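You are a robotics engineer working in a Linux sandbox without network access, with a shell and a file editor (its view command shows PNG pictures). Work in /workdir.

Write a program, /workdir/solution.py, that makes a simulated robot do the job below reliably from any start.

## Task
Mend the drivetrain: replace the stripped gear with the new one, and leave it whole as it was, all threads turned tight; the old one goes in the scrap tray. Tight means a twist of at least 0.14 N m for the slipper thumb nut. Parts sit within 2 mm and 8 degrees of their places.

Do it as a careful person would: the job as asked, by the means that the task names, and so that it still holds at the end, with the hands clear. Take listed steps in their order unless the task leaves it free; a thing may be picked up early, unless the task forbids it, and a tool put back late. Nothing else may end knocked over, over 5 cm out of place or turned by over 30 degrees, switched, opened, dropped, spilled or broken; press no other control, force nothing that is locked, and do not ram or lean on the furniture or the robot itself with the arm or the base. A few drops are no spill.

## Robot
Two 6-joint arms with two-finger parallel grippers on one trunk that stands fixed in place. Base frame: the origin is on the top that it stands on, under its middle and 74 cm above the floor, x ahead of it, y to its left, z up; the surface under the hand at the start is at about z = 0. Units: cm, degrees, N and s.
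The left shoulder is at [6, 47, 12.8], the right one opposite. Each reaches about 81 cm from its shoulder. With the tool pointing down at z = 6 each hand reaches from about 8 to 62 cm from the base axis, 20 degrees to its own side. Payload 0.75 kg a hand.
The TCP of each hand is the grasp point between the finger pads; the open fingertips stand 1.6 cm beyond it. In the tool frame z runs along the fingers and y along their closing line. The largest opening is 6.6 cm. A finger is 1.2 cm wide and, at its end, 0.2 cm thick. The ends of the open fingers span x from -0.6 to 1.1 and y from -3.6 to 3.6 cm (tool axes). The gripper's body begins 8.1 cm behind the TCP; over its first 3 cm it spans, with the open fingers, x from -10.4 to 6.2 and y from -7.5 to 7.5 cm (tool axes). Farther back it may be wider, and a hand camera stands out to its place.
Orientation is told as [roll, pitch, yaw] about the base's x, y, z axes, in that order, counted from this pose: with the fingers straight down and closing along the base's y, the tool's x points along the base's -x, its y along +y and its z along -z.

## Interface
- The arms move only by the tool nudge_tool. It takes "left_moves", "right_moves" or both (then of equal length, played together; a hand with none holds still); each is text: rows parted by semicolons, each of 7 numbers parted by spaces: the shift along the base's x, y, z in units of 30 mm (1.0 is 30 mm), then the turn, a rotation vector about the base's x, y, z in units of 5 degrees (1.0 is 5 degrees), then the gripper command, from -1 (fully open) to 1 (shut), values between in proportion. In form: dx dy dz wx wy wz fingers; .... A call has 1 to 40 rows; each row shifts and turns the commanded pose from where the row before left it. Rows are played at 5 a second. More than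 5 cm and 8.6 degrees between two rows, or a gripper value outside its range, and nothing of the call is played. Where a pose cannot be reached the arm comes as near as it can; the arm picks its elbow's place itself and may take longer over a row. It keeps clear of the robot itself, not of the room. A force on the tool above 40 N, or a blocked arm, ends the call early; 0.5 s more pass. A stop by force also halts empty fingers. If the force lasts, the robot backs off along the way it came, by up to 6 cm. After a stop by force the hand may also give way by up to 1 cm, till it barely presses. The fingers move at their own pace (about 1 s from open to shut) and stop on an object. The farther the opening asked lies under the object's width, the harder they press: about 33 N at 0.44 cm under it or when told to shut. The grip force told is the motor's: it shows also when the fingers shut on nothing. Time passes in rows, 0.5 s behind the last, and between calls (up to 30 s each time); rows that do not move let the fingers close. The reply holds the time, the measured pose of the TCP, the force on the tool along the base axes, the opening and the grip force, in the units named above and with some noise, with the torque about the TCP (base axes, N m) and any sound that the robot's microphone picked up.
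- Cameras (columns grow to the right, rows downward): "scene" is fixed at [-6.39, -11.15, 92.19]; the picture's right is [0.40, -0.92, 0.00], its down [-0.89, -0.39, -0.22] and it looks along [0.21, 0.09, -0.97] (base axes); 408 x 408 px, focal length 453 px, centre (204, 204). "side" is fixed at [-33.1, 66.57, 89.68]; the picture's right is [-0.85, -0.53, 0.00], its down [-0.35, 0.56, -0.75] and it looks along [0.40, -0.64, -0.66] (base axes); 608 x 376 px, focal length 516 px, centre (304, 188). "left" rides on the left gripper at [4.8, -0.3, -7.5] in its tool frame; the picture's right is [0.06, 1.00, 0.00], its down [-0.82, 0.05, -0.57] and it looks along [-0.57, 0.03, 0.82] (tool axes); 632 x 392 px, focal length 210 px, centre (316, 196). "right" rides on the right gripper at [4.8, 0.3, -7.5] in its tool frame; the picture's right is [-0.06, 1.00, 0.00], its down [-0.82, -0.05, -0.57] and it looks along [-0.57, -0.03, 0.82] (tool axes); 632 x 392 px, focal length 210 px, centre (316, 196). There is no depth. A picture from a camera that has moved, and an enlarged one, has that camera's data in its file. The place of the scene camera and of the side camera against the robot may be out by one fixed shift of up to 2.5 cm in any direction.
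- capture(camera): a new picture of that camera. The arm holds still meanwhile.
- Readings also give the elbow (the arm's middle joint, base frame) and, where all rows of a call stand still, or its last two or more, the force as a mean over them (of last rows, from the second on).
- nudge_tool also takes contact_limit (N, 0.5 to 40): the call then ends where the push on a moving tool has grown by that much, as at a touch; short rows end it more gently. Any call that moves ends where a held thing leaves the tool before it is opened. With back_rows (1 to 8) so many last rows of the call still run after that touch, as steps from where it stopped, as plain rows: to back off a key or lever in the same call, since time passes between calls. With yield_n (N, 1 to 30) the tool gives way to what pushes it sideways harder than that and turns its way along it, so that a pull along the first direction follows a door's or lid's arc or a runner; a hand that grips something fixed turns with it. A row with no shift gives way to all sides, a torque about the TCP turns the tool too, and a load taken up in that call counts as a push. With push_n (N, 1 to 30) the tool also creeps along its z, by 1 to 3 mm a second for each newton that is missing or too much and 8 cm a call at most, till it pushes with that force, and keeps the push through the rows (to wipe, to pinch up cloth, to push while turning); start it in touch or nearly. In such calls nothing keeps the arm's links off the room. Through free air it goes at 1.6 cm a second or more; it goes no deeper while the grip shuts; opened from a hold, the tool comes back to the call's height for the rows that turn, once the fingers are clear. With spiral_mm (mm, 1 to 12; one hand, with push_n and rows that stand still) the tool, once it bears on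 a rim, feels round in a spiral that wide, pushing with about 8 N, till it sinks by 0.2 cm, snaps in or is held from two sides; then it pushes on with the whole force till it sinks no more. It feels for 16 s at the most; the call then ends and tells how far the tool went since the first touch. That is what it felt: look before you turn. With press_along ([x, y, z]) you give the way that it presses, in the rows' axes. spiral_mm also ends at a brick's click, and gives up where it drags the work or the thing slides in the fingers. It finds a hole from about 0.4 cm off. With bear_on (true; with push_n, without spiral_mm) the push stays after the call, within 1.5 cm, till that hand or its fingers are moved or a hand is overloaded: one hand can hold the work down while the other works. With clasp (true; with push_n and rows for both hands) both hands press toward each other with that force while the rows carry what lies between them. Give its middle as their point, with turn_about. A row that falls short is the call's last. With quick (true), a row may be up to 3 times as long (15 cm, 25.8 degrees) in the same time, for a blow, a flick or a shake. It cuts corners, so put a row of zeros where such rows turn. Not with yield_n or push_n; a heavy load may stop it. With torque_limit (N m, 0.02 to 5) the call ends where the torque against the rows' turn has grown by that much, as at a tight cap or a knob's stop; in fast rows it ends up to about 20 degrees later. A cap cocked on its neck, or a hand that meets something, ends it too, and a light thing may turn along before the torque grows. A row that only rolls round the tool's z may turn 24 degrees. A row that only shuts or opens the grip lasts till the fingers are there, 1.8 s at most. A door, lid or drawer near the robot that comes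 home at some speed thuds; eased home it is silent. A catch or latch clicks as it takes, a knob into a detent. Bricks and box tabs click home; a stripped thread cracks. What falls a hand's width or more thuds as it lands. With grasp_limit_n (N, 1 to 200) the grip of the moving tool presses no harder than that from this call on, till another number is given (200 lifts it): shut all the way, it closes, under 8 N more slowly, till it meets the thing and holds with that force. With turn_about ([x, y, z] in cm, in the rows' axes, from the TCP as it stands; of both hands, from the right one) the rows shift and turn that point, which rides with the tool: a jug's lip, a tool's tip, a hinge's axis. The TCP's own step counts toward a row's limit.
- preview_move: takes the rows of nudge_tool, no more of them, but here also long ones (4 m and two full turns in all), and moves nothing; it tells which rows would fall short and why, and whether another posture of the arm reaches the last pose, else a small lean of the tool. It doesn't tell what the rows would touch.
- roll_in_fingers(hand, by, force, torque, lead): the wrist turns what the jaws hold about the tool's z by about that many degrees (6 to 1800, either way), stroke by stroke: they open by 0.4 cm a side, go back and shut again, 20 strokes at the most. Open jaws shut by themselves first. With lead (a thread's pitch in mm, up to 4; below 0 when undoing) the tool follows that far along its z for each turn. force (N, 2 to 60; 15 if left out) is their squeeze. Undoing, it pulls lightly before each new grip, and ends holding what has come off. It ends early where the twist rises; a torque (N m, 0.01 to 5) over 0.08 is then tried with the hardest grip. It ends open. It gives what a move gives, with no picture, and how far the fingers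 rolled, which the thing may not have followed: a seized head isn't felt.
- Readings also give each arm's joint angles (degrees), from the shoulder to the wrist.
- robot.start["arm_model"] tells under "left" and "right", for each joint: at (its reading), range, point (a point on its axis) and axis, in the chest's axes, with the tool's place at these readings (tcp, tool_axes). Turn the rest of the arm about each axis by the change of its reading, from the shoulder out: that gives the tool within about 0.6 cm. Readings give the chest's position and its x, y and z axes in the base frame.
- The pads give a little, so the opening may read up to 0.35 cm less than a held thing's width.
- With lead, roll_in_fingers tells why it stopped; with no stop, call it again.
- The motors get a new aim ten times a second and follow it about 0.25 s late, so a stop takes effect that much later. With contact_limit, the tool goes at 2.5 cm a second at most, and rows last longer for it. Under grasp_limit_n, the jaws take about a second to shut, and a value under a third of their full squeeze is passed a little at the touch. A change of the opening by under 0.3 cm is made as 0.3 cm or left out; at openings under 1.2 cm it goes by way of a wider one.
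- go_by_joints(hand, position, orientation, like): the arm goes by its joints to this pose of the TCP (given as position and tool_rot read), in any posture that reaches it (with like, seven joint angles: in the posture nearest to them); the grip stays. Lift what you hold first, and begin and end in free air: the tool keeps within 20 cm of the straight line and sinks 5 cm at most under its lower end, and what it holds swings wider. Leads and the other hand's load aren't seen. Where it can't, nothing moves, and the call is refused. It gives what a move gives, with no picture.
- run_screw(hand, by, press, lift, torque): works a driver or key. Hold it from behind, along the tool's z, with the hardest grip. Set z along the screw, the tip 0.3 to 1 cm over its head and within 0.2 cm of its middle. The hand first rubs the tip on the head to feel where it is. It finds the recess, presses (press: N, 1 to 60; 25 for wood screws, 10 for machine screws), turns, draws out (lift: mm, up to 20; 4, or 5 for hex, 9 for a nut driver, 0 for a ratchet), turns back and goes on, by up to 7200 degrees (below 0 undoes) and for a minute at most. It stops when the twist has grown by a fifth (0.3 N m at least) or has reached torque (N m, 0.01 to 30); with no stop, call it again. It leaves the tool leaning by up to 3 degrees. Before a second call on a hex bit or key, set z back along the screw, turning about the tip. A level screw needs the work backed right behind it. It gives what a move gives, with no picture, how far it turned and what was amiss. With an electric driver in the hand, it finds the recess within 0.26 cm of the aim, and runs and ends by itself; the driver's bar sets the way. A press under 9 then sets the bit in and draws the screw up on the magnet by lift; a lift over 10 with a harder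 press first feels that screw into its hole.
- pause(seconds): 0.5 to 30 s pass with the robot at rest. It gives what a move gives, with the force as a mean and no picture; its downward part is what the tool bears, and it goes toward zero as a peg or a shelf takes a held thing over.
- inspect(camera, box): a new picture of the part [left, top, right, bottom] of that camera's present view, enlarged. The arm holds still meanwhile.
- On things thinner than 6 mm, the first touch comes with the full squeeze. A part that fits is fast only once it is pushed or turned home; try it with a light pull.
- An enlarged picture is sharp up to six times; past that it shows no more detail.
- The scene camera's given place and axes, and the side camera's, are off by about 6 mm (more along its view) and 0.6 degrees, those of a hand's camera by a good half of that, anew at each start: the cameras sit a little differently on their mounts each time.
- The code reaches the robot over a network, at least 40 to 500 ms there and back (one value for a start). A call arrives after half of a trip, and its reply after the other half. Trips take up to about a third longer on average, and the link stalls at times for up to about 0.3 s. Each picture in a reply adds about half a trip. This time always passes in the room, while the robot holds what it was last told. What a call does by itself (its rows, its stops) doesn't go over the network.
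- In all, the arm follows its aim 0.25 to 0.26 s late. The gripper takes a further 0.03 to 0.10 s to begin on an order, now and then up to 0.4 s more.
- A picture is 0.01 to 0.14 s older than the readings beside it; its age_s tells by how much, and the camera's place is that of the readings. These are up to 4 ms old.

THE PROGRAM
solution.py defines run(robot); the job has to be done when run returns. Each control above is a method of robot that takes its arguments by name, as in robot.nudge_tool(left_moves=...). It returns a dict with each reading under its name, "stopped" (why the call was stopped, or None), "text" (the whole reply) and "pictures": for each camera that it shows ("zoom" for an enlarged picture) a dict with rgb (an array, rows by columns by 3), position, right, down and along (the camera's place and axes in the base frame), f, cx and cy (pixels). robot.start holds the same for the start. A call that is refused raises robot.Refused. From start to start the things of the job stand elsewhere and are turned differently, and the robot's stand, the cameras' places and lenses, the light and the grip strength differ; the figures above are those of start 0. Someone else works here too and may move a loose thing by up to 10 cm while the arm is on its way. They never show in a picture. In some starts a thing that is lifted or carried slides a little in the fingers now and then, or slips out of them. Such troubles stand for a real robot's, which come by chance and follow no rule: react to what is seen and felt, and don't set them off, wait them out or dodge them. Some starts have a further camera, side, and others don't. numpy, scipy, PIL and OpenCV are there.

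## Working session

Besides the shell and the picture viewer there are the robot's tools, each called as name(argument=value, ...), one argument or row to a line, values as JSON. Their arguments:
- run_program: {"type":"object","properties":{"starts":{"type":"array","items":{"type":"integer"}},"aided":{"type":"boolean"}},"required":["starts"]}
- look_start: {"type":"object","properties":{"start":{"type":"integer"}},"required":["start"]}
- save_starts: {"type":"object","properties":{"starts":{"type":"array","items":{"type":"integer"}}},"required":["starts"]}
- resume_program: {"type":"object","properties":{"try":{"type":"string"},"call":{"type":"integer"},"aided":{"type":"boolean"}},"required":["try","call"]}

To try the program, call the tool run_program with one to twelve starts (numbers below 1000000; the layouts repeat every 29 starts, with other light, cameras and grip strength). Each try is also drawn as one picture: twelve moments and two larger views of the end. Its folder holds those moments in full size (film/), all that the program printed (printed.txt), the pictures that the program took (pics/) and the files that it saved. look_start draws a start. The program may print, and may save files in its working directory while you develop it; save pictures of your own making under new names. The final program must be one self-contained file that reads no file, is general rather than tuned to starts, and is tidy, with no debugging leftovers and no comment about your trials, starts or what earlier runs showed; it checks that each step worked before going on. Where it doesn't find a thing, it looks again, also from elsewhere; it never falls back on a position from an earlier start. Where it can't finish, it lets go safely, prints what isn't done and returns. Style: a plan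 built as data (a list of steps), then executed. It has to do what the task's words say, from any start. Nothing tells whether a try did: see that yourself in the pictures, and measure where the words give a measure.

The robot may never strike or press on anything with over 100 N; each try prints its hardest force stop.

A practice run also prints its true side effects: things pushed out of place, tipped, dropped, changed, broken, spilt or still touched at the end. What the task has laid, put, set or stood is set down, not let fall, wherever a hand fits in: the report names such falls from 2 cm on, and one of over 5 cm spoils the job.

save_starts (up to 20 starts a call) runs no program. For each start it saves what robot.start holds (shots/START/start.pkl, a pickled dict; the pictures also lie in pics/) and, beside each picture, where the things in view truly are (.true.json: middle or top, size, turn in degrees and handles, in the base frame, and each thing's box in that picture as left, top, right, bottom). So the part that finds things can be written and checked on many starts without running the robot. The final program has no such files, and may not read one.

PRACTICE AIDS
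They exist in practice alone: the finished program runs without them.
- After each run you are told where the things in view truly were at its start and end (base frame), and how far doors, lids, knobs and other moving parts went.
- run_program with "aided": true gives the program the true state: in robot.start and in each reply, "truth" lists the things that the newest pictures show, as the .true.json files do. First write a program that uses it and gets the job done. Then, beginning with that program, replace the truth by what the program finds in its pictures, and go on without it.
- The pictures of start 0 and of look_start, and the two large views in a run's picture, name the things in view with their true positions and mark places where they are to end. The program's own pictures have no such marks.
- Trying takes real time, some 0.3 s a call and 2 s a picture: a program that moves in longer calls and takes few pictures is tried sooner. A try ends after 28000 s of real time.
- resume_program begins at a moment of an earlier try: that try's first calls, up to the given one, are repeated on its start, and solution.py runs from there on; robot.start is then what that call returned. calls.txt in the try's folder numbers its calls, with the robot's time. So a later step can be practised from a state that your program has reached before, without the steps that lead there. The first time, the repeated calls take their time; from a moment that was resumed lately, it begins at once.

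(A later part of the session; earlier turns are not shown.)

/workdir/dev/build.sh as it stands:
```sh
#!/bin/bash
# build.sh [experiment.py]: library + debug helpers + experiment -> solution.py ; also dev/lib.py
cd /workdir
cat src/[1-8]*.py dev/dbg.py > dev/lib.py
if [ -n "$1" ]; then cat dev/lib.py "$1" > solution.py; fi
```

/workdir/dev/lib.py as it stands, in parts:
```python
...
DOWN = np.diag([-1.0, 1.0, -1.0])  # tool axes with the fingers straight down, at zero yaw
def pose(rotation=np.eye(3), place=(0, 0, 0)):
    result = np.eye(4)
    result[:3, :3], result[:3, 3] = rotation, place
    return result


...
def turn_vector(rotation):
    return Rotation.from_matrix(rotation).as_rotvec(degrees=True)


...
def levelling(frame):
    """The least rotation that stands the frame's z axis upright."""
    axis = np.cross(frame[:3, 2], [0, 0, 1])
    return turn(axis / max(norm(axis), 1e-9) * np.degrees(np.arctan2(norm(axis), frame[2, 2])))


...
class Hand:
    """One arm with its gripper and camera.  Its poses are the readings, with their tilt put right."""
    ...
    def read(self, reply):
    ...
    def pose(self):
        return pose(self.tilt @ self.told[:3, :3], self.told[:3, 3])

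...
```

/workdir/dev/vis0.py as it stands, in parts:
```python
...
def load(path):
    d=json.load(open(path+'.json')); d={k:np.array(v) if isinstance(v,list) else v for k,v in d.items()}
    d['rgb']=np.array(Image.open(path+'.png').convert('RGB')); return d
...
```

```bash
cd /workdir; python3 - <<'E'
import pickle,numpy as np
np.set_printoptions(suppress=True,linewidth=200,precision=2)
A=np.array([[*d['left_position'],*d['left_tool_rot'],*d['right_position'],*d['right_tool_rot']] for d in (pickle.load(open(f'shots/{s}/start.pkl','rb')) for s in range(40))])
print(A.mean(0),A.std(0),A.min(0),A.max(0),A[[0,29,1,30,5,34]],sep='\n')
E
cat dev/common.py - > dev/e.py <<'E'
def run(robot):
    L, h = Hand(robot, 'left'), Hand(robot, 'right')
    def raw(rows, **k):
        r = h.read(robot.nudge_tool(right_moves='; '.join(' '.join('%.4f' % v for v in (*(np.array(q) / [3, 3, 3, 5, 5, 5]), h.grip)) for q in rows), **k)); return r
    def p(tag): print(tag, 't%.1f' % h.reply['time_s'], h.reply['stopped'] or '', h.place, h.reply['right_tool_rot'], (-turn_vector(levelling(h.told @ pose(DOWN)))[:2]).round(2), h.force.round(1), h.joints)
    Z = np.zeros(6)
    raw([[-1.2, 0.9, -.3, 0, 0, 0]] * 12 + [Z] * 2); p('arrive')
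    for i in range(4): raw([Z] * 3); p('zero')
    for i in range(5): raw([[0.001, 0, 0, 0, 0, 0], Z, Z]); p('tiny')
    for i in range(3): h.read(robot.pause(seconds=2)); p('pause')
    for a in (18, -18): raw([[0, 0, 0, 0, 0, a]] * 10 + [Z] * 2); p('roll')
    for tgt in ([22, -12, 18], [22, -12, 16], [22.2, -12, 16], [22.2, -12.2, 16]):
        h.read(robot.go_by_joints(hand='right', position=tgt, orientation=[0, 0, 0])); p('gbj %s' % tgt)
    raw([[.6, -.4, -1, 0, 0, 0]] * 11 + [Z] * 2); p('down')
    h.grip = 1; raw([Z] * 2)
    r = raw([[0, 0, -.15, 0, 0, 0]] * 35, contact_limit=5); p('touch'); print(r['text'].split('\n')[-1])
    raw([Z] * 3); p('zero')
    raw([[0, 0, 1, 0, 0, 0]] * 15 + [Z] * 2); p('up')
    for a in (18, -18): raw([[0, 0, 0, 0, 0, a]] * 10 + [Z] * 2); p('roll')
E
dev/build.sh dev/e.py
```

```text
[ 33.04  12.34  23.87   0.68   0.55  -0.23  33.06 -20.79  26.1   -0.57   0.57   0.24]
[ 2.74 10.98  2.04  0.23  0.1   0.12  3.08  8.09  3.74  0.17  0.1   0.09]
[ 28.64   1.09  20.33  -0.1    0.4   -0.4   26.82 -40.35  23.03  -0.8    0.4    0.  ]
[39.68 47.08 30.19  1.    0.8   0.1  41.24 -8.54 35.33 -0.2   0.8   0.4 ]
[[ 32.76  12.94  23.12   0.6    0.5   -0.2   35.68 -21.47  23.16  -0.5    0.7    0.3 ]
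 [ 33.51  10.96  23.1    0.7    0.6   -0.2   32.04 -14.69  23.11  -0.7    0.7    0.3 ]
 [ 33.66  10.51  23.11   0.7    0.4   -0.2   32.17 -14.51  23.15  -0.7    0.5    0.3 ]
 [ 33.96   9.47  25.18   0.7    0.5   -0.3   36.3  -20.59  23.13  -0.6    0.6    0.3 ]
 [ 28.78   1.72  23.04   1.     0.4   -0.4   40.04 -37.5   27.73  -0.3    0.7    0.  ]
 [ 28.82   1.09  22.99   1.     0.4   -0.2   34.57 -30.94  27.84  -0.2    0.5    0.2 ]]
```

run_program(
  starts=[0],
)

```text
start 0: the program ran to its end; ended at 54 s after 26 calls; force stops 0; side effects: none; picture: runs/011_start0/film.png
truly, at the start (base frame, cm): motor unit middle [19.8, -2.2, 4.5], turned -69.0 degrees; new gear middle [18.2, 19.0, 1.9], turned -96.0 degrees; slipper thumb nut middle [19.3, -0.7, 9.2], turned -69.0 degrees; stripped gear middle [19.3, -0.7, 8.0], turned -69.0 degrees; scrap top [16.3, -24.1, 0.4], turned -67.0 degrees; leaflet middle [43.0, 0.1, 13.3], turned -78.0 degrees; spares board middle [15.7, 19.2, 1.0], turned -96.0 degrees; scrap tray middle [16.3, -24.1, 1.4], turned -67.0 degrees; orange phase lead middle [40.4, -45.9, 1.0]; orange bullet plug middle [49.6, -43.7, 1.3], turned -90.0 degrees; second lead board middle [42.8, -45.9, 0.4], turned -90.0 degrees; orange bullet plug middle [49.6, -48.1, 1.3], turned -90.0 degrees; blue phase lead middle [40.4, 41.7, 1.0]; blue bullet plug middle [49.5, 39.5, 1.3], turned -90.0 degrees; blue bullet plug middle [49.5, 43.9, 1.3], turned -90.0 degrees; first lead board middle [42.8, 46.2, 0.4], turned -90.0 degrees
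truly, at the end (base frame, cm): motor unit middle [19.8, -2.2, 4.5], turned -69.0 degrees; new gear middle [18.2, 19.0, 1.9], turned -96.0 degrees; slipper thumb nut middle [19.3, -0.7, 9.2], turned -69.0 degrees; stripped gear middle [19.3, -0.7, 8.0], turned -69.0 degrees; scrap top [16.3, -24.1, 0.4], turned -67.0 degrees; scrap tray middle [16.3, -24.1, 1.4], turned -67.0 degrees; leaflet middle [43.0, 0.1, 13.3], turned -78.0 degrees; spares board middle [15.7, 19.2, 1.0], turned -96.0 degrees; orange phase lead middle [40.4, -45.9, 1.0]; second lead board middle [42.8, -45.9, 0.4], turned -90.0 degrees; orange bullet plug middle [49.6, -43.7, 1.3], turned -90.0 degrees; blue phase lead middle [40.4, 41.7, 1.0]; blue bullet plug middle [49.5, 39.5, 1.3], turned -90.0 degrees; orange bullet plug middle [49.6, -48.1, 1.3], turned -90.0 degrees; blue bullet plug middle [49.5, 43.9, 1.3], turned -90.0 degrees; first lead board middle [42.8, 46.2, 0.4], turned -90.0 degrees
2 -3.4  0.4] [67.1  6.9 87.2  0.2 86.5 66.6]
tiny t12.1  [ 21.22 -10.84  19.78] [-0.4, 0.4, 0.4] [-0.4  0.4] [-1.4 -3.5  0.6] [67.1  6.9 87.2  0.2 86.5 66.6]
tiny t13.4  [ 21.22 -10.84  19.77] [-0.4, 0.4, 0.4] [-0.4  0.4] [-1.2 -3.1  0.7] [67.1  6.9 87.2  0.2 86.4 66.6]
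tiny t14.6  [ 21.22 -10.83  19.76] [-0.4, 0.4, 0.4] [-0.4  0.4] [-0.8 -3.2  0.7] [67.1  6.9 87.2  0.2 86.4 66.6]
pause t17.3  [ 21.22 -10.82  19.75] [-0.4, 0.4, 0.4] [-0.4  0.4] [-1.  -3.1  0.4] [67.1  6.9 87.2  0.2 86.4 66.6]
pause t19.9  [ 21.22 -10.81  19.74] [-0.4, 0.4, 0.4] [-0.4  0.4] [-1.  -2.8  0.4] [67.1  6.9 87.2  0.2 86.4 66.6]
pause t22.6  [ 21.22 -10.8   19.73] [-0.4, 0.4, 0.4] [-0.4  0.4] [-0.8 -2.2  0.4] [67.1  7.  87.2  0.2 86.4 66.6]
roll t25.6  [ 21.21 -10.86  19.67] [0.7, -0.5, 179.7] [-0.7  0.5] [-2.4 -5.6 -2. ] [  67.1    7.1   87.1    0.2   86.7 -112.7]
roll t28.7  [ 21.24 -10.73  19.62] [-0.8, 0.5, 0.3] [-0.8  0.5] [1.8 3.8 3. ] [67.1  7.3 86.9  0.2 86.7 66.8]
gbj [22, -12, 18] t29.6  [ 21.9  -11.83  17.  ] [-1.3, 0.8, 0.1] [-1.3  0.8] [ 5.1 12.7  2.5] [65.6  6.9 92.5  0.2 82.1 65.4]
gbj [22, -12, 16] t30.6  [ 21.88 -11.92  15.48] [-0.7, 0.5, 0.1] [-0.7  0.5] [2.7 6.8 4.1] [65.6  6.8 95.5  0.2 78.5 65.4]
gbj [22.2, -12, 16] t31.4  [ 22.01 -11.99  15.44] [-0.7, 0.5, 0.2] [-0.7  0.5] [0.7 4.4 0.7] [65.3  6.8 95.6  0.2 78.4 65.1]
gbj [22.2, -12.2, 16] t32.3  [ 22.01 -12.11  15.35] [-0.8, 0.6, 0.2] [-0.8  0.6] [4.8 9.3 3.4] [65.3  6.8 95.8  0.2 78.4 65. ]
down t35.5  [ 28.63 -16.62   4.88] [-0.1, 0.2, 0.0] [-0.1  0.2] [1.  1.8 4.6] [ 53.2  12.9 109.    0.2  58.3  53. ]
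touch t42.8 stopped in row 24 (right hand): the force on the tool changed by as much as was asked; the commanded pose now lies on the row's line, as far along as the tool got [ 28.72 -16.63   1.67] [-0.2, 0.2, 0.0] [-0.2  0.2] [ 0.3  1.  -0.8] [ 53.2  16.5 110.9   0.1  52.9  53.1]
stopped in row 24 (right hand): the force on the tool changed by as much as was asked; the commanded pose now lies on the row's line, as far along as the tool got
zero t44.0  [ 28.63 -16.78   1.68] [-0.7, 0.5, 0.0] [-0.7  0.5] [ 1.   1.  -1.1] [ 53.2  16.5 110.9   0.   53.4  53.1]
up t48.0  [ 28.64 -16.83  15.85] [-1.8, 1.3, -0.1] [-1.8  1.3] [ 0.2  0.1 -6.6] [53.1  6.1 95.7  0.  80.3 53.1]
roll t51.1  [ 28.69 -16.73  16.07] [1.4, -1.1, 179.7] [-1.39  1.11] [ 3.8  5.3 -1.8] [  53.1    6.    95.5    0.    80.3 -126.6]
roll t54.1  [ 28.65 -16.79  16.18] [-1.5, 1.2, 0.3] [-1.51  1.19] [-1.2 -1.6 -4.6] [53.1  6.  95.4  0.  80.7 52.7]
```

```bash
cd /workdir; d=$(ls -d runs/* | tail -1); head -n 16 $d/printed.txt | cut -c1-170
```

```text
arrive t3.4  [ 21.23 -10.87  19.84] [-0.4, 0.4, 0.4] [-0.4  0.4] [-1.8 -4.1  1.1] [67.   6.8 87.2  0.2 86.5 66.6]
zero t4.7  [ 21.23 -10.86  19.83] [-0.4, 0.4, 0.4] [-0.4  0.4] [-1.7 -4.5  0.6] [67.   6.8 87.2  0.2 86.5 66.6]
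zero t5.9  [ 21.23 -10.85  19.83] [-0.4, 0.4, 0.4] [-0.4  0.4] [-1.3 -4.6  0.4] [67.   6.8 87.2  0.2 86.5 66.6]
zero t7.2  [ 21.23 -10.84  19.82] [-0.4, 0.4, 0.4] [-0.4  0.4] [-1.6 -3.8  0.2] [67.   6.8 87.2  0.2 86.5 66.6]
zero t8.4  [ 21.23 -10.83  19.81] [-0.4, 0.4, 0.4] [-0.4  0.4] [-1.4 -4.1  0.5] [67.1  6.8 87.2  0.2 86.5 66.6]
tiny t9.7  [ 21.23 -10.82  19.81] [-0.4, 0.4, 0.4] [-0.4  0.4] [-1.2 -3.9  0.5] [67.1  6.8 87.2  0.2 86.5 66.6]
tiny t10.9  [ 21.23 -10.82  19.8 ] [-0.4, 0.4, 0.4] [-0.4  0.4] [-1.2 -3.4  0.4] [67.1  6.9 87.2  0.2 86.5 66.6]
tiny t12.1  [ 21.22 -10.84  19.78] [-0.4, 0.4, 0.4] [-0.4  0.4] [-1.4 -3.5  0.6] [67.1  6.9 87.2  0.2 86.5 66.6]
tiny t13.4  [ 21.22 -10.84  19.77] [-0.4, 0.4, 0.4] [-0.4  0.4] [-1.2 -3.1  0.7] [67.1  6.9 87.2  0.2 86.4 66.6]
tiny t14.6  [ 21.22 -10.83  19.76] [-0.4, 0.4, 0.4] [-0.4  0.4] [-0.8 -3.2  0.7] [67.1  6.9 87.2  0.2 86.4 66.6]
pause t17.3  [ 21.22 -10.82  19.75] [-0.4, 0.4, 0.4] [-0.4  0.4] [-1.  -3.1  0.4] [67.1  6.9 87.2  0.2 86.4 66.6]
pause t19.9  [ 21.22 -10.81  19.74] [-0.4, 0.4, 0.4] [-0.4  0.4] [-1.  -2.8  0.4] [67.1  6.9 87.2  0.2 86.4 66.6]
pause t22.6  [ 21.22 -10.8   19.73] [-0.4, 0.4, 0.4] [-0.4  0.4] [-0.8 -2.2  0.4] [67.1  7.  87.2  0.2 86.4 66.6]
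roll t25.6  [ 21.21 -10.86  19.67] [0.7, -0.5, 179.7] [-0.7  0.5] [-2.4 -5.6 -2. ] [  67.1    7.1   87.1    0.2   86.7 -112.7]
roll t28.7  [ 21.24 -10.73  19.62] [-0.8, 0.5, 0.3] [-0.8  0.5] [1.8 3.8 3. ] [67.1  7.3 86.9  0.2 86.7 66.8]
gbj [22, -12, 18] t29.6  [ 21.9  -11.83  17.  ] [-1.3, 0.8, 0.1] [-1.3  0.8] [ 5.1 12.7  2.5] [65.6  6.9 92.5  0.2 82.1 65.4]
```

```bash
cd /workdir; ls; ls dev src runs; cat src/10_geometry.py src/20_shapes.py
```

```text
dev
pics
runs
shots
solution.py
src
start0
dev:
ba1.py
ba2.py
base0.py
build.sh
common.py
dbg.py
e.py
e1.py
f1.py
f2.py
j1.py
lib.py
m.png
mont.py
plot.py
scenes0.png
scenes1.png
tab.py
trk0.py
vis0.py

runs:
003_start0
004_start0
005_start0
006_start0
007_start1
008_start0
009_start0
010_start0
011_start0

src:
10_geometry.py
20_shapes.py
30_vision.py
40_hand.py
"""Mend the drivetrain: nut off, stripped gear to the scrap tray, new gear on, nut on and tight.

The arm's readings are millimetres and degrees off, so every grasp and every fit is steered by the
hand's own camera: outline models of the parts are fitted to its pictures, and the camera's seat on
the hand is found from the fingertips.  Units are cm, degrees and N; poses are 4 x 4 matrices.
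"""
from collections import namedtuple

import cv2
import numpy as np
from scipy.ndimage import gaussian_filter1d
from scipy.spatial.transform import Rotation

inv, norm = np.linalg.inv, np.linalg.norm


class Trouble(Exception):
    """A step did not work."""


# ---------------------------------------------------------------------------------------- geometry

DOWN = np.diag([-1.0, 1.0, -1.0])  # tool axes with the fingers straight down, at zero yaw


def pose(rotation=np.eye(3), place=(0, 0, 0)):
    result = np.eye(4)
    result[:3, :3], result[:3, 3] = rotation, place
    return result


def turn(vector):
    return Rotation.from_rotvec(np.array(vector, float), degrees=True).as_matrix()


def turn_vector(rotation):
    return Rotation.from_matrix(rotation).as_rotvec(degrees=True)


def upright(place, yaw=0.0):
    return pose(turn([0, 0, yaw]), place)


def pointing_down(place, yaw=0.0):
    return pose(turn([0, 0, yaw]) @ DOWN, place)


def shifted(frame, shift):
    return pose(frame[:3, :3], frame[:3, 3] + shift)


def apply(frame, points):
    return np.asarray(points, float) @ frame[:3, :3].T + frame[:3, 3]


def difference(goal, now):
    """The shift and the turn vector that lead from one pose to another."""
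    return np.r_[goal[:3, 3] - now[:3, 3], turn_vector(goal[:3, :3] @ now[:3, :3].T)]


def yaw_of(frame):
    return float(np.degrees(np.arctan2(-frame[0, 1], frame[1, 1])))


def lean_of(frame):
    return float(np.degrees(np.arccos(min(1.0, abs(frame[2, 2])))))


def levelling(frame):
    """The least rotation that stands the frame's z axis upright."""
    axis = np.cross(frame[:3, 2], [0, 0, 1])
    return turn(axis / max(norm(axis), 1e-9) * np.degrees(np.arctan2(norm(axis), frame[2, 2])))


def wrapped(angle, period=360.0):
    return (angle + period / 2) % period - period / 2


# ------------------------------------------------------------------------------ shapes of the parts

# A shape is a list of upright prisms.  Each has outline points with outward normals, a height range,
# and the mix of R, G and B that falls on leaving it (None: the prism only hides what lies below it).
# "teeth" is the pitch of a toothed outline; "face" is "far" where only the far top edge shows.
Prism = namedtuple("Prism", "xy normals low high colour teeth face", defaults=(0.0, "all"))

RED, GREY_ON_RED, GREY_ON_WOOD = (1, -1.3, 0), (-1, 1.3, 0), (-1, -0.3, 0.6)
BLUE, DARK_ON_BLUE = (-1, 0, 1), (0, 0, -1)


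def circle(radius, count, centre=(0, 0)):
    angles = np.arange(count) * 2 * np.pi / count
    normals = np.c_[np.cos(angles), np.sin(angles)]
    return normals * radius + centre, normals


def polygon(corners, spacing, margin=0.03):
    points, normals = [], []
    for a, b in zip(corners, np.roll(corners, -1, 0)):
        count = max(2, round(norm(b - a) / spacing))
        along = margin + (1 - 2 * margin) * (np.arange(count) + 0.5) / count
        points.append(a + along[:, None] * (b - a))
        normals.append(np.tile([b[1] - a[1], a[0] - b[0]] / norm(b - a), (count, 1)))
    return np.vstack(points), np.vstack(normals)


def rectangle(middle, length, width, spacing, radius=0.0):
    corners = []
    for k, (sx, sy) in enumerate([(1, 1), (-1, 1), (-1, -1), (1, -1)]):
        for angle in np.radians(90 * k + np.array([0, 30, 60, 90] if radius else [0])):
            corners.append((middle + sx * (length / 2 - radius) + radius * np.cos(angle),
                            sy * (width / 2 - radius) + radius * np.sin(angle)))
    return polygon(np.array(corners), spacing)


GEAR_RADIUS, GEAR_HEIGHT = 2.5, 1.0
NUT_RADIUS, NUT_HEIGHT = 1.1, 1.4
PLATE_TOP, GEAR_SEAT, NUT_SEAT, STUD_TOP = 7.0, 7.5, 8.5, 9.1
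PINION_X = 3.25

# The motor unit: origin on the bench under the shaft, x toward the pinion.
MOTOR = [
    Prism(*rectangle(0.505, 10.2, 5.19, 0.25, 1.16), 6.79, PLATE_TOP, RED),
    Prism(*rectangle(1.62, 14.97, 9.96, 0.4), 0.05, 1.49, GREY_ON_WOOD),
    Prism(*rectangle(0.5, 10.6, 5.4, 2.0), 1.5, 6.79, None),
    Prism(*circle(0.9, 12, (PINION_X, 0)), 7.1, 8.6, None),
    Prism(*circle(GEAR_RADIUS, 24), GEAR_SEAT, NUT_SEAT, None),
    Prism(*circle(NUT_RADIUS, 12), NUT_SEAT, NUT_SEAT + NUT_HEIGHT, None),
] + [Prism(*circle(0.28, 10, (x, side * y)), PLATE_TOP, PLATE_TOP + 0.05, GREY_ON_RED)
     for x, y in ((-3.6, 1.5), (4.0, 1.4)) for side in (-1, 1)]

# Loose parts: origin in the middle of the underside.
NUT = [
    Prism(*circle(1.1, 48), 0.0, NUT_HEIGHT, BLUE, 0.17),
    Prism(*circle(0.27, 16), NUT_HEIGHT, NUT_HEIGHT, DARK_ON_BLUE),
]

# One finger at the widest opening, in tool axes, as the hand's camera sees its outline:
# outer edge, end, inner edge.
WIDEST, FINGERTIP = 6.6, 1.6
FINGER_EDGES = np.array([[(1.309, 4.206, -0.5), (0.835, 3.454, 1.6)],
                         [(0.835, 3.303, 1.6), (-0.153, 3.303, 1.6)],
                         [(-0.153, 3.303, 1.6), (-1.45, 3.621, -2.5)]])
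FINGER_ROOT = np.array([(2.3, 6.4, -4.5), (-1.9, 3.3, -4.5), (-1.9, 6.4, -4.5)])
```

```bash
cd /workdir; cat src/30_vision.py
```

```text
# ------------------------------------------------------------------------------------------- vision

Fit = namedtuple("Fit", "pose share count")  # share of the visible outline that was met, and its points


def told_camera(picture):
    axes = np.array([picture["right"], picture["down"], picture["along"]], float).T
    return pose(Rotation.from_matrix(axes).as_matrix(), picture["position"])


class View:
    """A picture, the pose of its camera, and the point clouds of bodies that block its view."""

    def __init__(self, picture, camera, blockers=()):
        self.rgb = np.asarray(picture["rgb"], np.float32)
        self.f, self.centre = float(picture["f"]), np.array([picture["cx"], picture["cy"]], float)
        self.camera, self.blockers = camera, list(blockers)

    def project(self, points):
        q = apply(inv(self.camera), points)
        return q[..., :2] / np.maximum(q[..., 2:], 0.1) * self.f + self.centre

    def sample(self, pixels):
        flat = (pixels.reshape(len(pixels), -1, 2) - 0.5).astype(np.float32)
        values = cv2.remap(self.rgb, flat, None, cv2.INTER_LINEAR, borderMode=cv2.BORDER_REPLICATE)
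        return values.reshape(pixels.shape[:-1] + (3,))

    def shows(self, pixels, blockers=(), margin=3):
        """Which pixels lie in the picture and clear of the blocking bodies."""
        height, width = self.rgb.shape[:2]
        mask = np.zeros((height, width), np.uint8)
        for cloud in self.blockers + list(blockers):
            hull = cv2.convexHull(np.clip(self.project(cloud), -9000, 9000).astype(np.int32))
            cv2.fillConvexPoly(mask, hull, 1)
            cv2.polylines(mask, [hull], True, 1, 2 * margin)
        u, v = pixels[..., 0], pixels[..., 1]
        inside = (u > margin) & (u < width - margin) & (v > margin) & (v < height - margin)
        return inside & (mask[np.clip(v, 0, height - 1).astype(int), np.clip(u, 0, width - 1).astype(int)] == 0)

    def from_above(self, middle, height, half_size, cell):
        """The picture redrawn as a map of a level plane: colours, what is seen, and each cell's place."""
        steps = np.arange(-half_size, half_size + cell / 2, cell)
        x, y = np.meshgrid(middle[0] + steps, middle[1] + steps)
        places = np.dstack([x, y, np.full(x.shape, height)])
        pixels = self.project(places)
        return self.sample(pixels), self.shows(pixels, margin=1), places


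def cloud_of(prism, frame):
    return apply(frame, np.vstack([np.c_[prism.xy, np.full(len(prism.xy), z)] for z in (prism.low, prism.high)]))


def image_normals(view, points, tangents, outward):
    """Pixels of outline points, with the outline's unit tangent and outward normal in the picture."""
    pixels = view.project(points)
    along = view.project(points + 0.01 * tangents) - pixels
    along /= np.maximum(norm(along, axis=1, keepdims=True), 1e-9)
    across = np.c_[along[:, 1], -along[:, 0]]
    across *= np.sign(((view.project(points + 0.01 * outward) - pixels) * across).sum(1))[:, None]
    return pixels, along, across


def find_edges(view, pixels, along, across, colour, reach, teeth=0.0):
    """Searches across an outline for the steepest fall of a colour mix; toothed ones by their tips."""
    offsets = np.arange(-reach - 2, reach + 2.01, 0.5)
    sideways = np.linspace(-1, 1, 9 if teeth else 3) * max(1.0, 0.55 * teeth)
    grid = (pixels[:, None, None] + offsets[None, :, None, None] * across[:, None, None]
            + sideways[None, None, :, None] * along[:, None, None])
    mix = view.sample(grid) @ np.array(colour, np.float32)
    fall = -gaussian_filter1d(mix.max(2) if teeth else mix.mean(2), 1.5, axis=1, order=1)[:, 3:-3]
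    best = fall.argmax(1)
    peak = np.clip(best, 1, fall.shape[1] - 2)
    a, b, c = (fall[np.arange(len(pixels)), peak + k] for k in (-1, 0, 1))
    offset = offsets[3:-3][peak] + 0.25 * (a - c) / np.minimum(a - 2 * b + c, -1e-6)
    return pixels + offset[:, None] * across, (best == peak) & (b > 2.0)


def match_outline(view, shape, frame, reach):
    """For the visible outline of a shape: its points, the edges found for them, the edges' normals."""
    eye = apply(inv(frame), view.camera[:3, 3])
    matches = []
    for prism in shape:
        if prism.colour is None:
            continue
        near = ((eye[:2] - prism.xy) * prism.normals).sum(1) > 0
        points = np.c_[prism.xy, np.where(near, prism.low, prism.high)]
        outward = np.c_[prism.normals, np.zeros(len(points))] @ frame[:3, :3].T
        pixels, along, across = image_normals(view, apply(frame, points), np.cross(frame[:3, 2], outward), outward)
        above = [cloud_of(other, frame) for other in shape
                 if other.low >= prism.high - 0.01 and other.high > other.low + 0.1]
        keep = view.shows(pixels, above) & ~(near & (prism.face == "far"))
        if keep.any():
            teeth = prism.teeth * view.f / norm(eye - points[0])
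            edges, met = find_edges(view, pixels[keep], along[keep], across[keep], prism.colour, reach, teeth)
            matches.append((points[keep], edges, across[keep], met))
    return [np.concatenate(column) for column in zip(*matches)]


def solve_pose(view, frame, points, edges, normals, guess, doubt, scale):
    """Robust least squares on the distances to the edges, held to the guess within the given doubt."""
    pivot = points.mean(0)

    def moved(base, x):
        return base @ pose(place=pivot) @ pose(turn(x[3:]), x[:3]) @ pose(place=-pivot)

    def misses(candidate):
        return ((view.project(apply(candidate, points)) - edges) * normals).sum(1)

    stiffness = np.diag(1 / np.square(doubt))
    for _ in range(6):
        miss = misses(frame)
        slope = np.array([(misses(moved(frame, 1e-3 * axis)) - miss) * 1e3 for axis in np.eye(6)]).T
        weighted = slope.T / (1 + (miss / scale) ** 2)
        drift = inv(guess) @ frame
        drift = np.r_[apply(drift, pivot) - pivot, turn_vector(drift[:3, :3])]
        frame = moved(frame, -np.linalg.solve(weighted @ slope + stiffness, weighted @ miss + stiffness @ drift))
    return frame, misses(frame)


def fit_shape(view, shape, guess, reach, doubt=(1, 1, 1, 4, 4, 10)):
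    """Fits a shape to the picture's edges, from a guess that is up to reach (cm) off."""
    depth = norm(apply(guess, [0, 0, shape[0].high]) - view.camera[:3, 3])
    frame, pixels = guess, max(3.0, reach * view.f / depth)
    for pixels in list(np.geomspace(pixels, 3.0, 5)) + [3.0]:
        match = match_outline(view, shape, frame, pixels)
        if not match or match[3].sum() < 8:
            return Fit(guess, 0.0, 0)
        points, edges, normals, met = match
        frame, miss = solve_pose(view, frame, points[met], edges[met], normals[met], guess, doubt, pixels / 5)
    count = int((abs(miss) < 1.2).sum())
    return Fit(frame, count / len(met), count)


def fit_fingertips(view):
    """The tool's pose and the share of the open fingers' outline met, in a view given in tool axes."""
    points, tangents = [], []
    for side in (1, -1):
        for (a, b), ends in zip(FINGER_EDGES * [1, side, 1], ((0, 0.9), (0.15, 0.85), (0.05, 1))):
            points.append(a + np.linspace(*ends, 14)[:, None] * (b - a))
            tangents.append(np.tile(side * (b - a) / norm(b - a), (14, 1)))
    points, tangents = np.vstack(points), np.vstack(tangents)
    outward = np.cross(points - view.camera[:3, 3], tangents)
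    pixels, along, across = image_normals(view, points, tangents, outward)
    steps = np.arange(-0.9, 0.91, 0.06)
    shifts = np.stack(np.meshgrid(steps, steps, np.arange(-1.4, 1.41, 0.2)), -1).reshape(-1, 3) @ view.camera[:3, :3].T
    pixels = view.project(points + shifts[:, None])
    step = np.log(view.sample(pixels + 1.5 * across)[..., 0] + 10) - np.log(view.sample(pixels - 1.5 * across)[..., 0] + 10)
    frame = pose(place=shifts[np.clip(step, 0, 0.4).mean(1).argmax()])
    for reach in (4, 3, 2):
        pixels, along, across = image_normals(view, apply(frame, points), tangents, outward)
        edges, met = find_edges(view, pixels, along, across, (-1, 0, 0), reach)
        if met.sum() < 8:
            return Fit(np.eye(4), 0.0, 0)
        frame, miss = solve_pose(view, frame, points[met], edges[met], across[met], np.eye(4), (1, 1, 1, 0.1, 0.1, 0.1), 0.6)
    return Fit(frame, float((abs(miss) < 0.8).sum() / len(points)), int(met.sum()))


def redness(rgb):
    return (rgb[..., 0] - rgb[..., 1:].max(-1)) / (rgb[..., 0] + 15)


def best_matches(evidence, places, cell, template, size, yaws, count):
    """The best places and yaws of a template, a function of x and y, on a map; best first."""
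    steps = np.arange(-size, size + cell / 2, cell)
    x, y = np.meshgrid(steps, steps)
    scores = []
    for yaw in np.radians(yaws):
        kernel = template(x * np.cos(yaw) + y * np.sin(yaw), y * np.cos(yaw) - x * np.sin(yaw)).astype(np.float32)
        scores.append(cv2.filter2D(evidence.astype(np.float32), -1, kernel / kernel[kernel > 0].sum(),
                                   borderType=cv2.BORDER_CONSTANT))
    score, which = np.max(scores, 0), np.argmax(scores, 0)
    found = []
    for _ in range(count):
        at = np.unravel_index(score.argmax(), score.shape)
        found.append((float(score[at]), places[at][:2], float(yaws[which[at]])))
        score[norm(places - places[at], axis=-1) < 0.5 * size] = -1
    return found


def plate_template(x, y):
    plate = (abs(x - 0.5) < 5.1) & (abs(y) < 2.6)
    band = (abs(x - 0.5) < 6.3) & (abs(y) < 3.8) & ~plate
    radius = np.hypot(x, y)
    return 1.0 * (plate & (radius > 2.6) & (np.hypot(x - PINION_X, y) > 0.9)) - 0.7 * band - 1.0 * (radius < 1.2)


def detect_motor(view, middle, half_size):
    """The motor unit, by its red plate; a printed one does not pass for want of a base below it."""
    rgb, seen, places = view.from_above(middle, PLATE_TOP, half_size, 0.25)
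    red = np.clip((redness(rgb) - 0.3) / 0.25, 0, 1) * seen
    fits = []
    for score, place, yaw in best_matches(red, places, 0.25, plate_template, 8.0, np.arange(0, 180, 5), 3):
        if score > 0.25:
            plate = apply(upright([*place, 0], yaw), [0.25, 0, 0])
            for flipped in (yaw, yaw - 180):
                guess = upright(plate, flipped) @ pose(place=(-0.25, 0, 0))
                fit = fit_shape(view, MOTOR[:1] + MOTOR[3:6], guess, 1.2, (2, 2, 2, 1, 1, 10))
                fits.append(fit_shape(view, MOTOR, fit_shape(view, MOTOR, fit.pose, 1.0).pose, 0.4))
    fits = [fit for fit in fits if fit.share > 0.6 and fit.count > 70 and lean_of(fit.pose) < 12]
    return max(fits, key=lambda fit: fit.share, default=None)
```

```bash
cd /workdir; cat src/40_hand.py; cat dev/build.sh dev/dbg.py dev/common.py
```

```text
# -------------------------------------------------------------------------------------------- hands

JOINTS = [0, 1, 3, 4, 5, 6]  # the moving ones among the seven that are told
DEAD_BAND = np.array([0.27, 0.7, 0.5, 0.25, 0.3, 0.2])  # how far each joint's friction lets it trail
LEAST_STEP = np.array([0.2, 0.08, 0.3, 0.05, 0.05, 0.3])  # smaller errors are left to other joints
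OPEN, SHUT = -1.0, 1.0


class Hand:
    """One arm with its gripper and camera.  Its poses are the readings, with their tilt put right."""

    def __init__(self, robot, side):
        self.robot, self.side = robot, side
        self.model = robot.start["arm_model"][side]
        self.tilt = np.eye(3)
        self.grip = OPEN
        self.trail = np.zeros(6)  # where each joint stands in its dead band, from -1 to 1
        self.load = None  # a held part's shape and its pose in tool axes
        self.read(robot.start)
        self.mount = inv(self.told) @ told_camera(robot.start["pictures"][side])

    def read(self, reply):
        self.reply = reply
        turned = Rotation.from_euler("xyz", reply[self.side + "_tool_rot"], degrees=True).as_matrix()
        self.told = pose(turned @ DOWN, reply[self.side + "_position"])
        self.joints = np.array(reply[self.side + "_joint angles"], float)[JOINTS]
        self.gap = float(reply[self.side + "_finger_gap"])
        self.force = np.array(reply.get(self.side + "_mean force", reply[self.side + "_ft_force"]), float)
        return reply

    @property
    def pose(self):
        return pose(self.tilt @ self.told[:3, :3], self.told[:3, 3])

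    @property
    def place(self):
        return self.told[:3, 3].copy()

    def kinematics(self, joints):
        """The tool's pose and the Jacobian (cm and degrees for each degree) at these joint angles."""
        frame, axes = pose(place=self.reply["chest position"]), []
        for index, angle in zip(JOINTS, joints):
            axis, point = np.array(self.model["axis"][index]), np.array(self.model["point"][index])
            axes.append((frame[:3, :3] @ axis, apply(frame, point)))
            rotation = turn(axis * (angle - self.model["at"][index]))
            frame = frame @ pose(rotation, point - rotation @ point)
        frame = frame @ pose(Rotation.from_matrix(np.transpose(self.model["tool_axes"])).as_matrix(), self.model["tcp"])
        return frame, np.array([np.r_[np.radians(np.cross(axis, frame[:3, 3] - point)), axis] for axis, point in axes]).T

    def play(self, motion, pace=2.0, rest=1, **options):
        """Plays a shift and turn in equal rows of at most pace cm, then some rows at rest."""
        count = int(np.ceil(max(norm(motion[:3]) / pace, norm(motion[3:]) / 7.0, 1e-6)))
        for done in range(0, count, 36):
            rows = [np.array(motion) / count / [3, 3, 3, 5, 5, 5]] * min(36, count - done) + [np.zeros(6)] * rest
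            text = "; ".join(" ".join(f"{value:.4f}" for value in (*row, self.grip)) for row in rows)
            if self.read(self.robot.nudge_tool(**{self.side + "_moves": text}, **options))["stopped"]:
                self.trail[:] = 0
                break
        return self.reply["stopped"]

    def advance(self, motion, pace=2.0, **options):
        """Moves by a shift and turn, taking up the dead band of each joint that has to reverse."""
        before, jacobian = self.joints, self.kinematics(self.joints)[1]
        if norm(motion[:3]) > 2 or norm(motion[3:]) > 8:
            joints = before
            for _ in range(8):
                joints = joints + np.linalg.lstsq(self.kinematics(joints)[1], motion / 8, rcond=1e-3)[0]
            jacobian = self.kinematics(joints)[1]
        wanted = np.linalg.lstsq(jacobian, motion, rcond=1e-3)[0]
        extra = np.where(abs(wanted) > 0.02, (np.sign(wanted) - self.trail) * DEAD_BAND * 0.8, 0)
        stopped = self.play(motion + jacobian @ extra, pace, **options)
        if not stopped:
            went = self.joints - before
            self.trail = np.clip(self.trail + (wanted + extra - went) / DEAD_BAND, -1, 1)
            self.trail = np.where((abs(went) > 0.15) & (went * wanted > 0), np.sign(wanted), self.trail)
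        return stopped

    def error_to(self, goal):
        return difference(pose(self.tilt.T @ goal[:3, :3], goal[:3, 3]), self.told)

    def trim(self, error):
        """The part of a small error that is worth moving for, with the wrist making the finest steps."""
        jacobian = self.kinematics(self.joints)[1]
        weights = np.array([1, 1, 0.5, 0.03, 0.03, 0.03])
        moving = np.ones(6, bool)
        for group in ([0, 2], [1, 5], [3, 4]):
            step = np.linalg.lstsq(jacobian * moving * weights[:, None], error * weights, rcond=1e-4)[0]
            moving[group] = abs(step[group]) > LEAST_STEP[group]
        return jacobian @ (step * moving)

    def go(self, goal, within=0.5, height=None, pace=2.0, tries=6):
        """Goes straight to a pose through free air, and corrects until it is that close."""
        height = height or max(within, 0.12)
        for attempt in range(tries + 1):
            error = self.error_to(goal)
            DEBUG and print('   go', self.side, attempt, error.round(2), self.trail.round(1), self.force.round(0))
            if norm(error[:2]) < within and abs(error[2]) < height and norm(error[3:]) < 0.9 + 3 * within:
                return True
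            if attempt < tries:
                large = norm(error[:3]) > 1 or norm(error[3:]) > 4
                if self.advance(error if large else self.trim(error), pace):
                    DEBUG and print('   STOP', self.reply['stopped'])
        return False

    def set_gap(self, gap, **options):
        self.grip = float(np.clip(1 - 2 * gap / WIDEST, OPEN, SHUT))
        self.play(np.zeros(6), rest=2, **options)

    def blockers(self):
        finger = np.vstack([FINGER_EDGES.reshape(-1, 3), FINGER_ROOT]) - [0, (WIDEST - self.gap) / 2, 0]
        return [apply(self.pose, finger * [1, side, 1]) for side in (1, -1)]

    def look(self, at=None):
        """A new view: the whole picture, or one enlarged so that it just shows the given points."""
        whole = View(self.robot.start["pictures"][self.side], self.pose @ self.mount)
        if at is not None:
            pixels, size = whole.project(at), np.array(whole.rgb.shape[1::-1])
            low, high = np.clip(pixels.min(0) - 10, 0, size), np.clip(pixels.max(0) + 10, 0, size)
            extent = size * np.clip(((high - low) / size).max(), 0.25, 1.0)
            low = np.clip((low + high - extent) / 2, 0, size - extent)
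            if extent[0] < 0.9 * size[0]:
                reply = self.robot.inspect(camera=self.side, box=[int(v) for v in (*low, *(low + extent))])
                return View(reply["pictures"]["zoom"], whole.camera, self.blockers())
        return View(self.robot.capture(camera=self.side)["pictures"][self.side], whole.camera, self.blockers())

    def level_by(self, frame):
        """Puts the tilt right by a thing seen that truly stands upright; gives its corrected pose."""
        rotation = levelling(frame)
        self.tilt = rotation @ self.tilt
        return pose(place=self.place) @ pose(rotation) @ pose(place=-self.place) @ frame


#!/bin/bash
# build.sh [experiment.py]: library + debug helpers + experiment -> solution.py ; also dev/lib.py
cd /workdir
cat src/[1-8]*.py dev/dbg.py > dev/lib.py
if [ -n "$1" ]; then cat dev/lib.py "$1" > solution.py; fi
DEBUG = False
import pickle
np.set_printoptions(suppress=True, linewidth=200, precision=3)
_N = [0]
def truth(reply, name):
    return next((t for t in reply.get('truth', []) if t['name'] == name), None)
def keep(view, tag, **extra):
    _N[0] += 1
    d = dict(rgb=view.rgb.astype(np.uint8), f=view.f, cx=view.centre[0], cy=view.centre[1], camera=view.camera, blockers=view.blockers, **extra)
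    pickle.dump(d, open('v%03d_%s.pkl' % (_N[0], tag), 'wb'))
    cv2.imwrite('v%03d_%s.jpg' % (_N[0], tag), d['rgb'][..., ::-1])
    return view
def unkeep(path):
    d = pickle.load(open(path, 'rb')); v = View(d, d['camera'], d['blockers']); v.extra = d; return v
def overlay(view, shape, frame, k=1.5, im=None):
    im = cv2.resize(view.rgb.astype(np.uint8), None, fx=k, fy=k, interpolation=cv2.INTER_CUBIC) if im is None else im
    m = match_outline(view, shape, frame, 3.0)
    if m:
        pts, edges, nor, met = m; uv = view.project(apply(frame, pts)); e = ((uv - edges) * nor).sum(1)
        for u, o, r in zip(uv, met, e):
            cv2.circle(im, tuple(np.clip(u * k, -9999, 9999).astype(int).tolist()), 1, (0, 255, 0) if o and abs(r) < 1.2 else (255, 255, 0) if o else (255, 0, 255), -1)
    return im
def show(f): return '%s lean %s yaw %.2f' % (f[:3, 3].round(2), (-turn_vector(levelling(f))[:2]).round(2), yaw_of(f))
def seat_camera(hand, pics):
    rgb = np.max([p['rgb'] for p in pics], 0)
    fit = fit_fingertips(View(dict(pics[0], rgb=rgb), hand.mount))
    print(hand.side, 'fingers', fit.pose[:3, 3].round(2), fit.share)
    hand.mount = inv(fit.pose) @ hand.mount
def see_motor(hand, motor, tag='m', reach=0.5):
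    view = hand.look(np.vstack([cloud_of(MOTOR[0], motor), cloud_of(MOTOR[1], motor)]))
    fit = fit_shape(view, MOTOR, motor, reach); keep(view, tag, motor=fit.pose, tool=hand.pose)
    m = hand.level_by(fit.pose)
    print('  motor', hand.side, apply(m, [0, 0, 9]).round(2), 'yaw %.2f' % yaw_of(m), 'tilt', turn_vector(hand.tilt).round(2), 'share %.2f' % fit.share, fit.count)
    return m

def tell(r, h):
    print('  >>', r['stopped'], '|', ' / '.join(l for l in r['text'].split('\n') if not l.startswith(('left' if h.side == 'right' else 'right', 'chest', h.side + '_elbow'))).replace(h.side + '_', ''))
    for n in ('motor unit', 'slipper thumb nut', 'stripped gear', 'new gear'):
        t = truth(r, n)
        if t: print('     ', n, t['centre'], t['yaw'], t['tilt'], end=';')
    print()
def prepare(robot, h, s):
    pics = [robot.start['pictures'][h.side]]
    h.go(pointing_down([20, 25 * s, 24], -40 * s), 2); pics.append(robot.capture(camera=h.side)['pictures'][h.side])
    h.go(pointing_down([17, 0, 23]), 2); pics.append(robot.capture(camera=h.side)['pictures'][h.side])
    seat_camera(h, pics)
    fit = detect_motor(keep(View(pics[-1], h.pose @ h.mount, h.blockers()), 'survey'), (17, -2), 18)
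    return h.level_by(fit.pose)
def roll(h, angle, step=20, **options):
    axis = h.told[:3, 2] * np.sign(h.told[2, 2])
    n = int(np.ceil(abs(angle) / step))
    rows = [np.r_[0, 0, 0, axis * angle / n / 5]] * n + [np.zeros(6)] * 2
    h.read(h.robot.nudge_tool(**{h.side + '_moves': '; '.join(' '.join('%.4f' % v for v in (*row, h.grip)) for row in rows)}, **options))
def brief(h, tag='', names=('slipper thumb nut',)):
    r = h.reply; s = ''
    for n in names:
        t = truth(r, n)
        if t: s += ' %s %s %s t%s' % (n[:5], t['centre'], t['yaw'], t['tilt'])
    print(tag, 't%.0f' % r['time_s'], r['stopped'] or '', h.place, 'yaw %.1f' % yaw_of(h.pose), 'lean %.1f' % lean_of(h.pose), 'F', h.force.round(0), 'Mz', r[h.side + '_moment'][2], 'gap', h.gap, r[h.side + '_grasp_force'], s, r.get('sound', ''))
def resume(robot):
    import pickle as pk
    st = pk.load(open('/workdir/shots/%d/start.pkl' % START, 'rb')); now = robot.pause(seconds=0.5); robot.start = st
    L, R = Hand(robot, 'left'), Hand(robot, 'right'); L.read(now); R.read(now)
    for h in (L, R): h.grip = float(np.clip(1 - 2 * h.gap / WIDEST, -1, 1))
    return L, R
```

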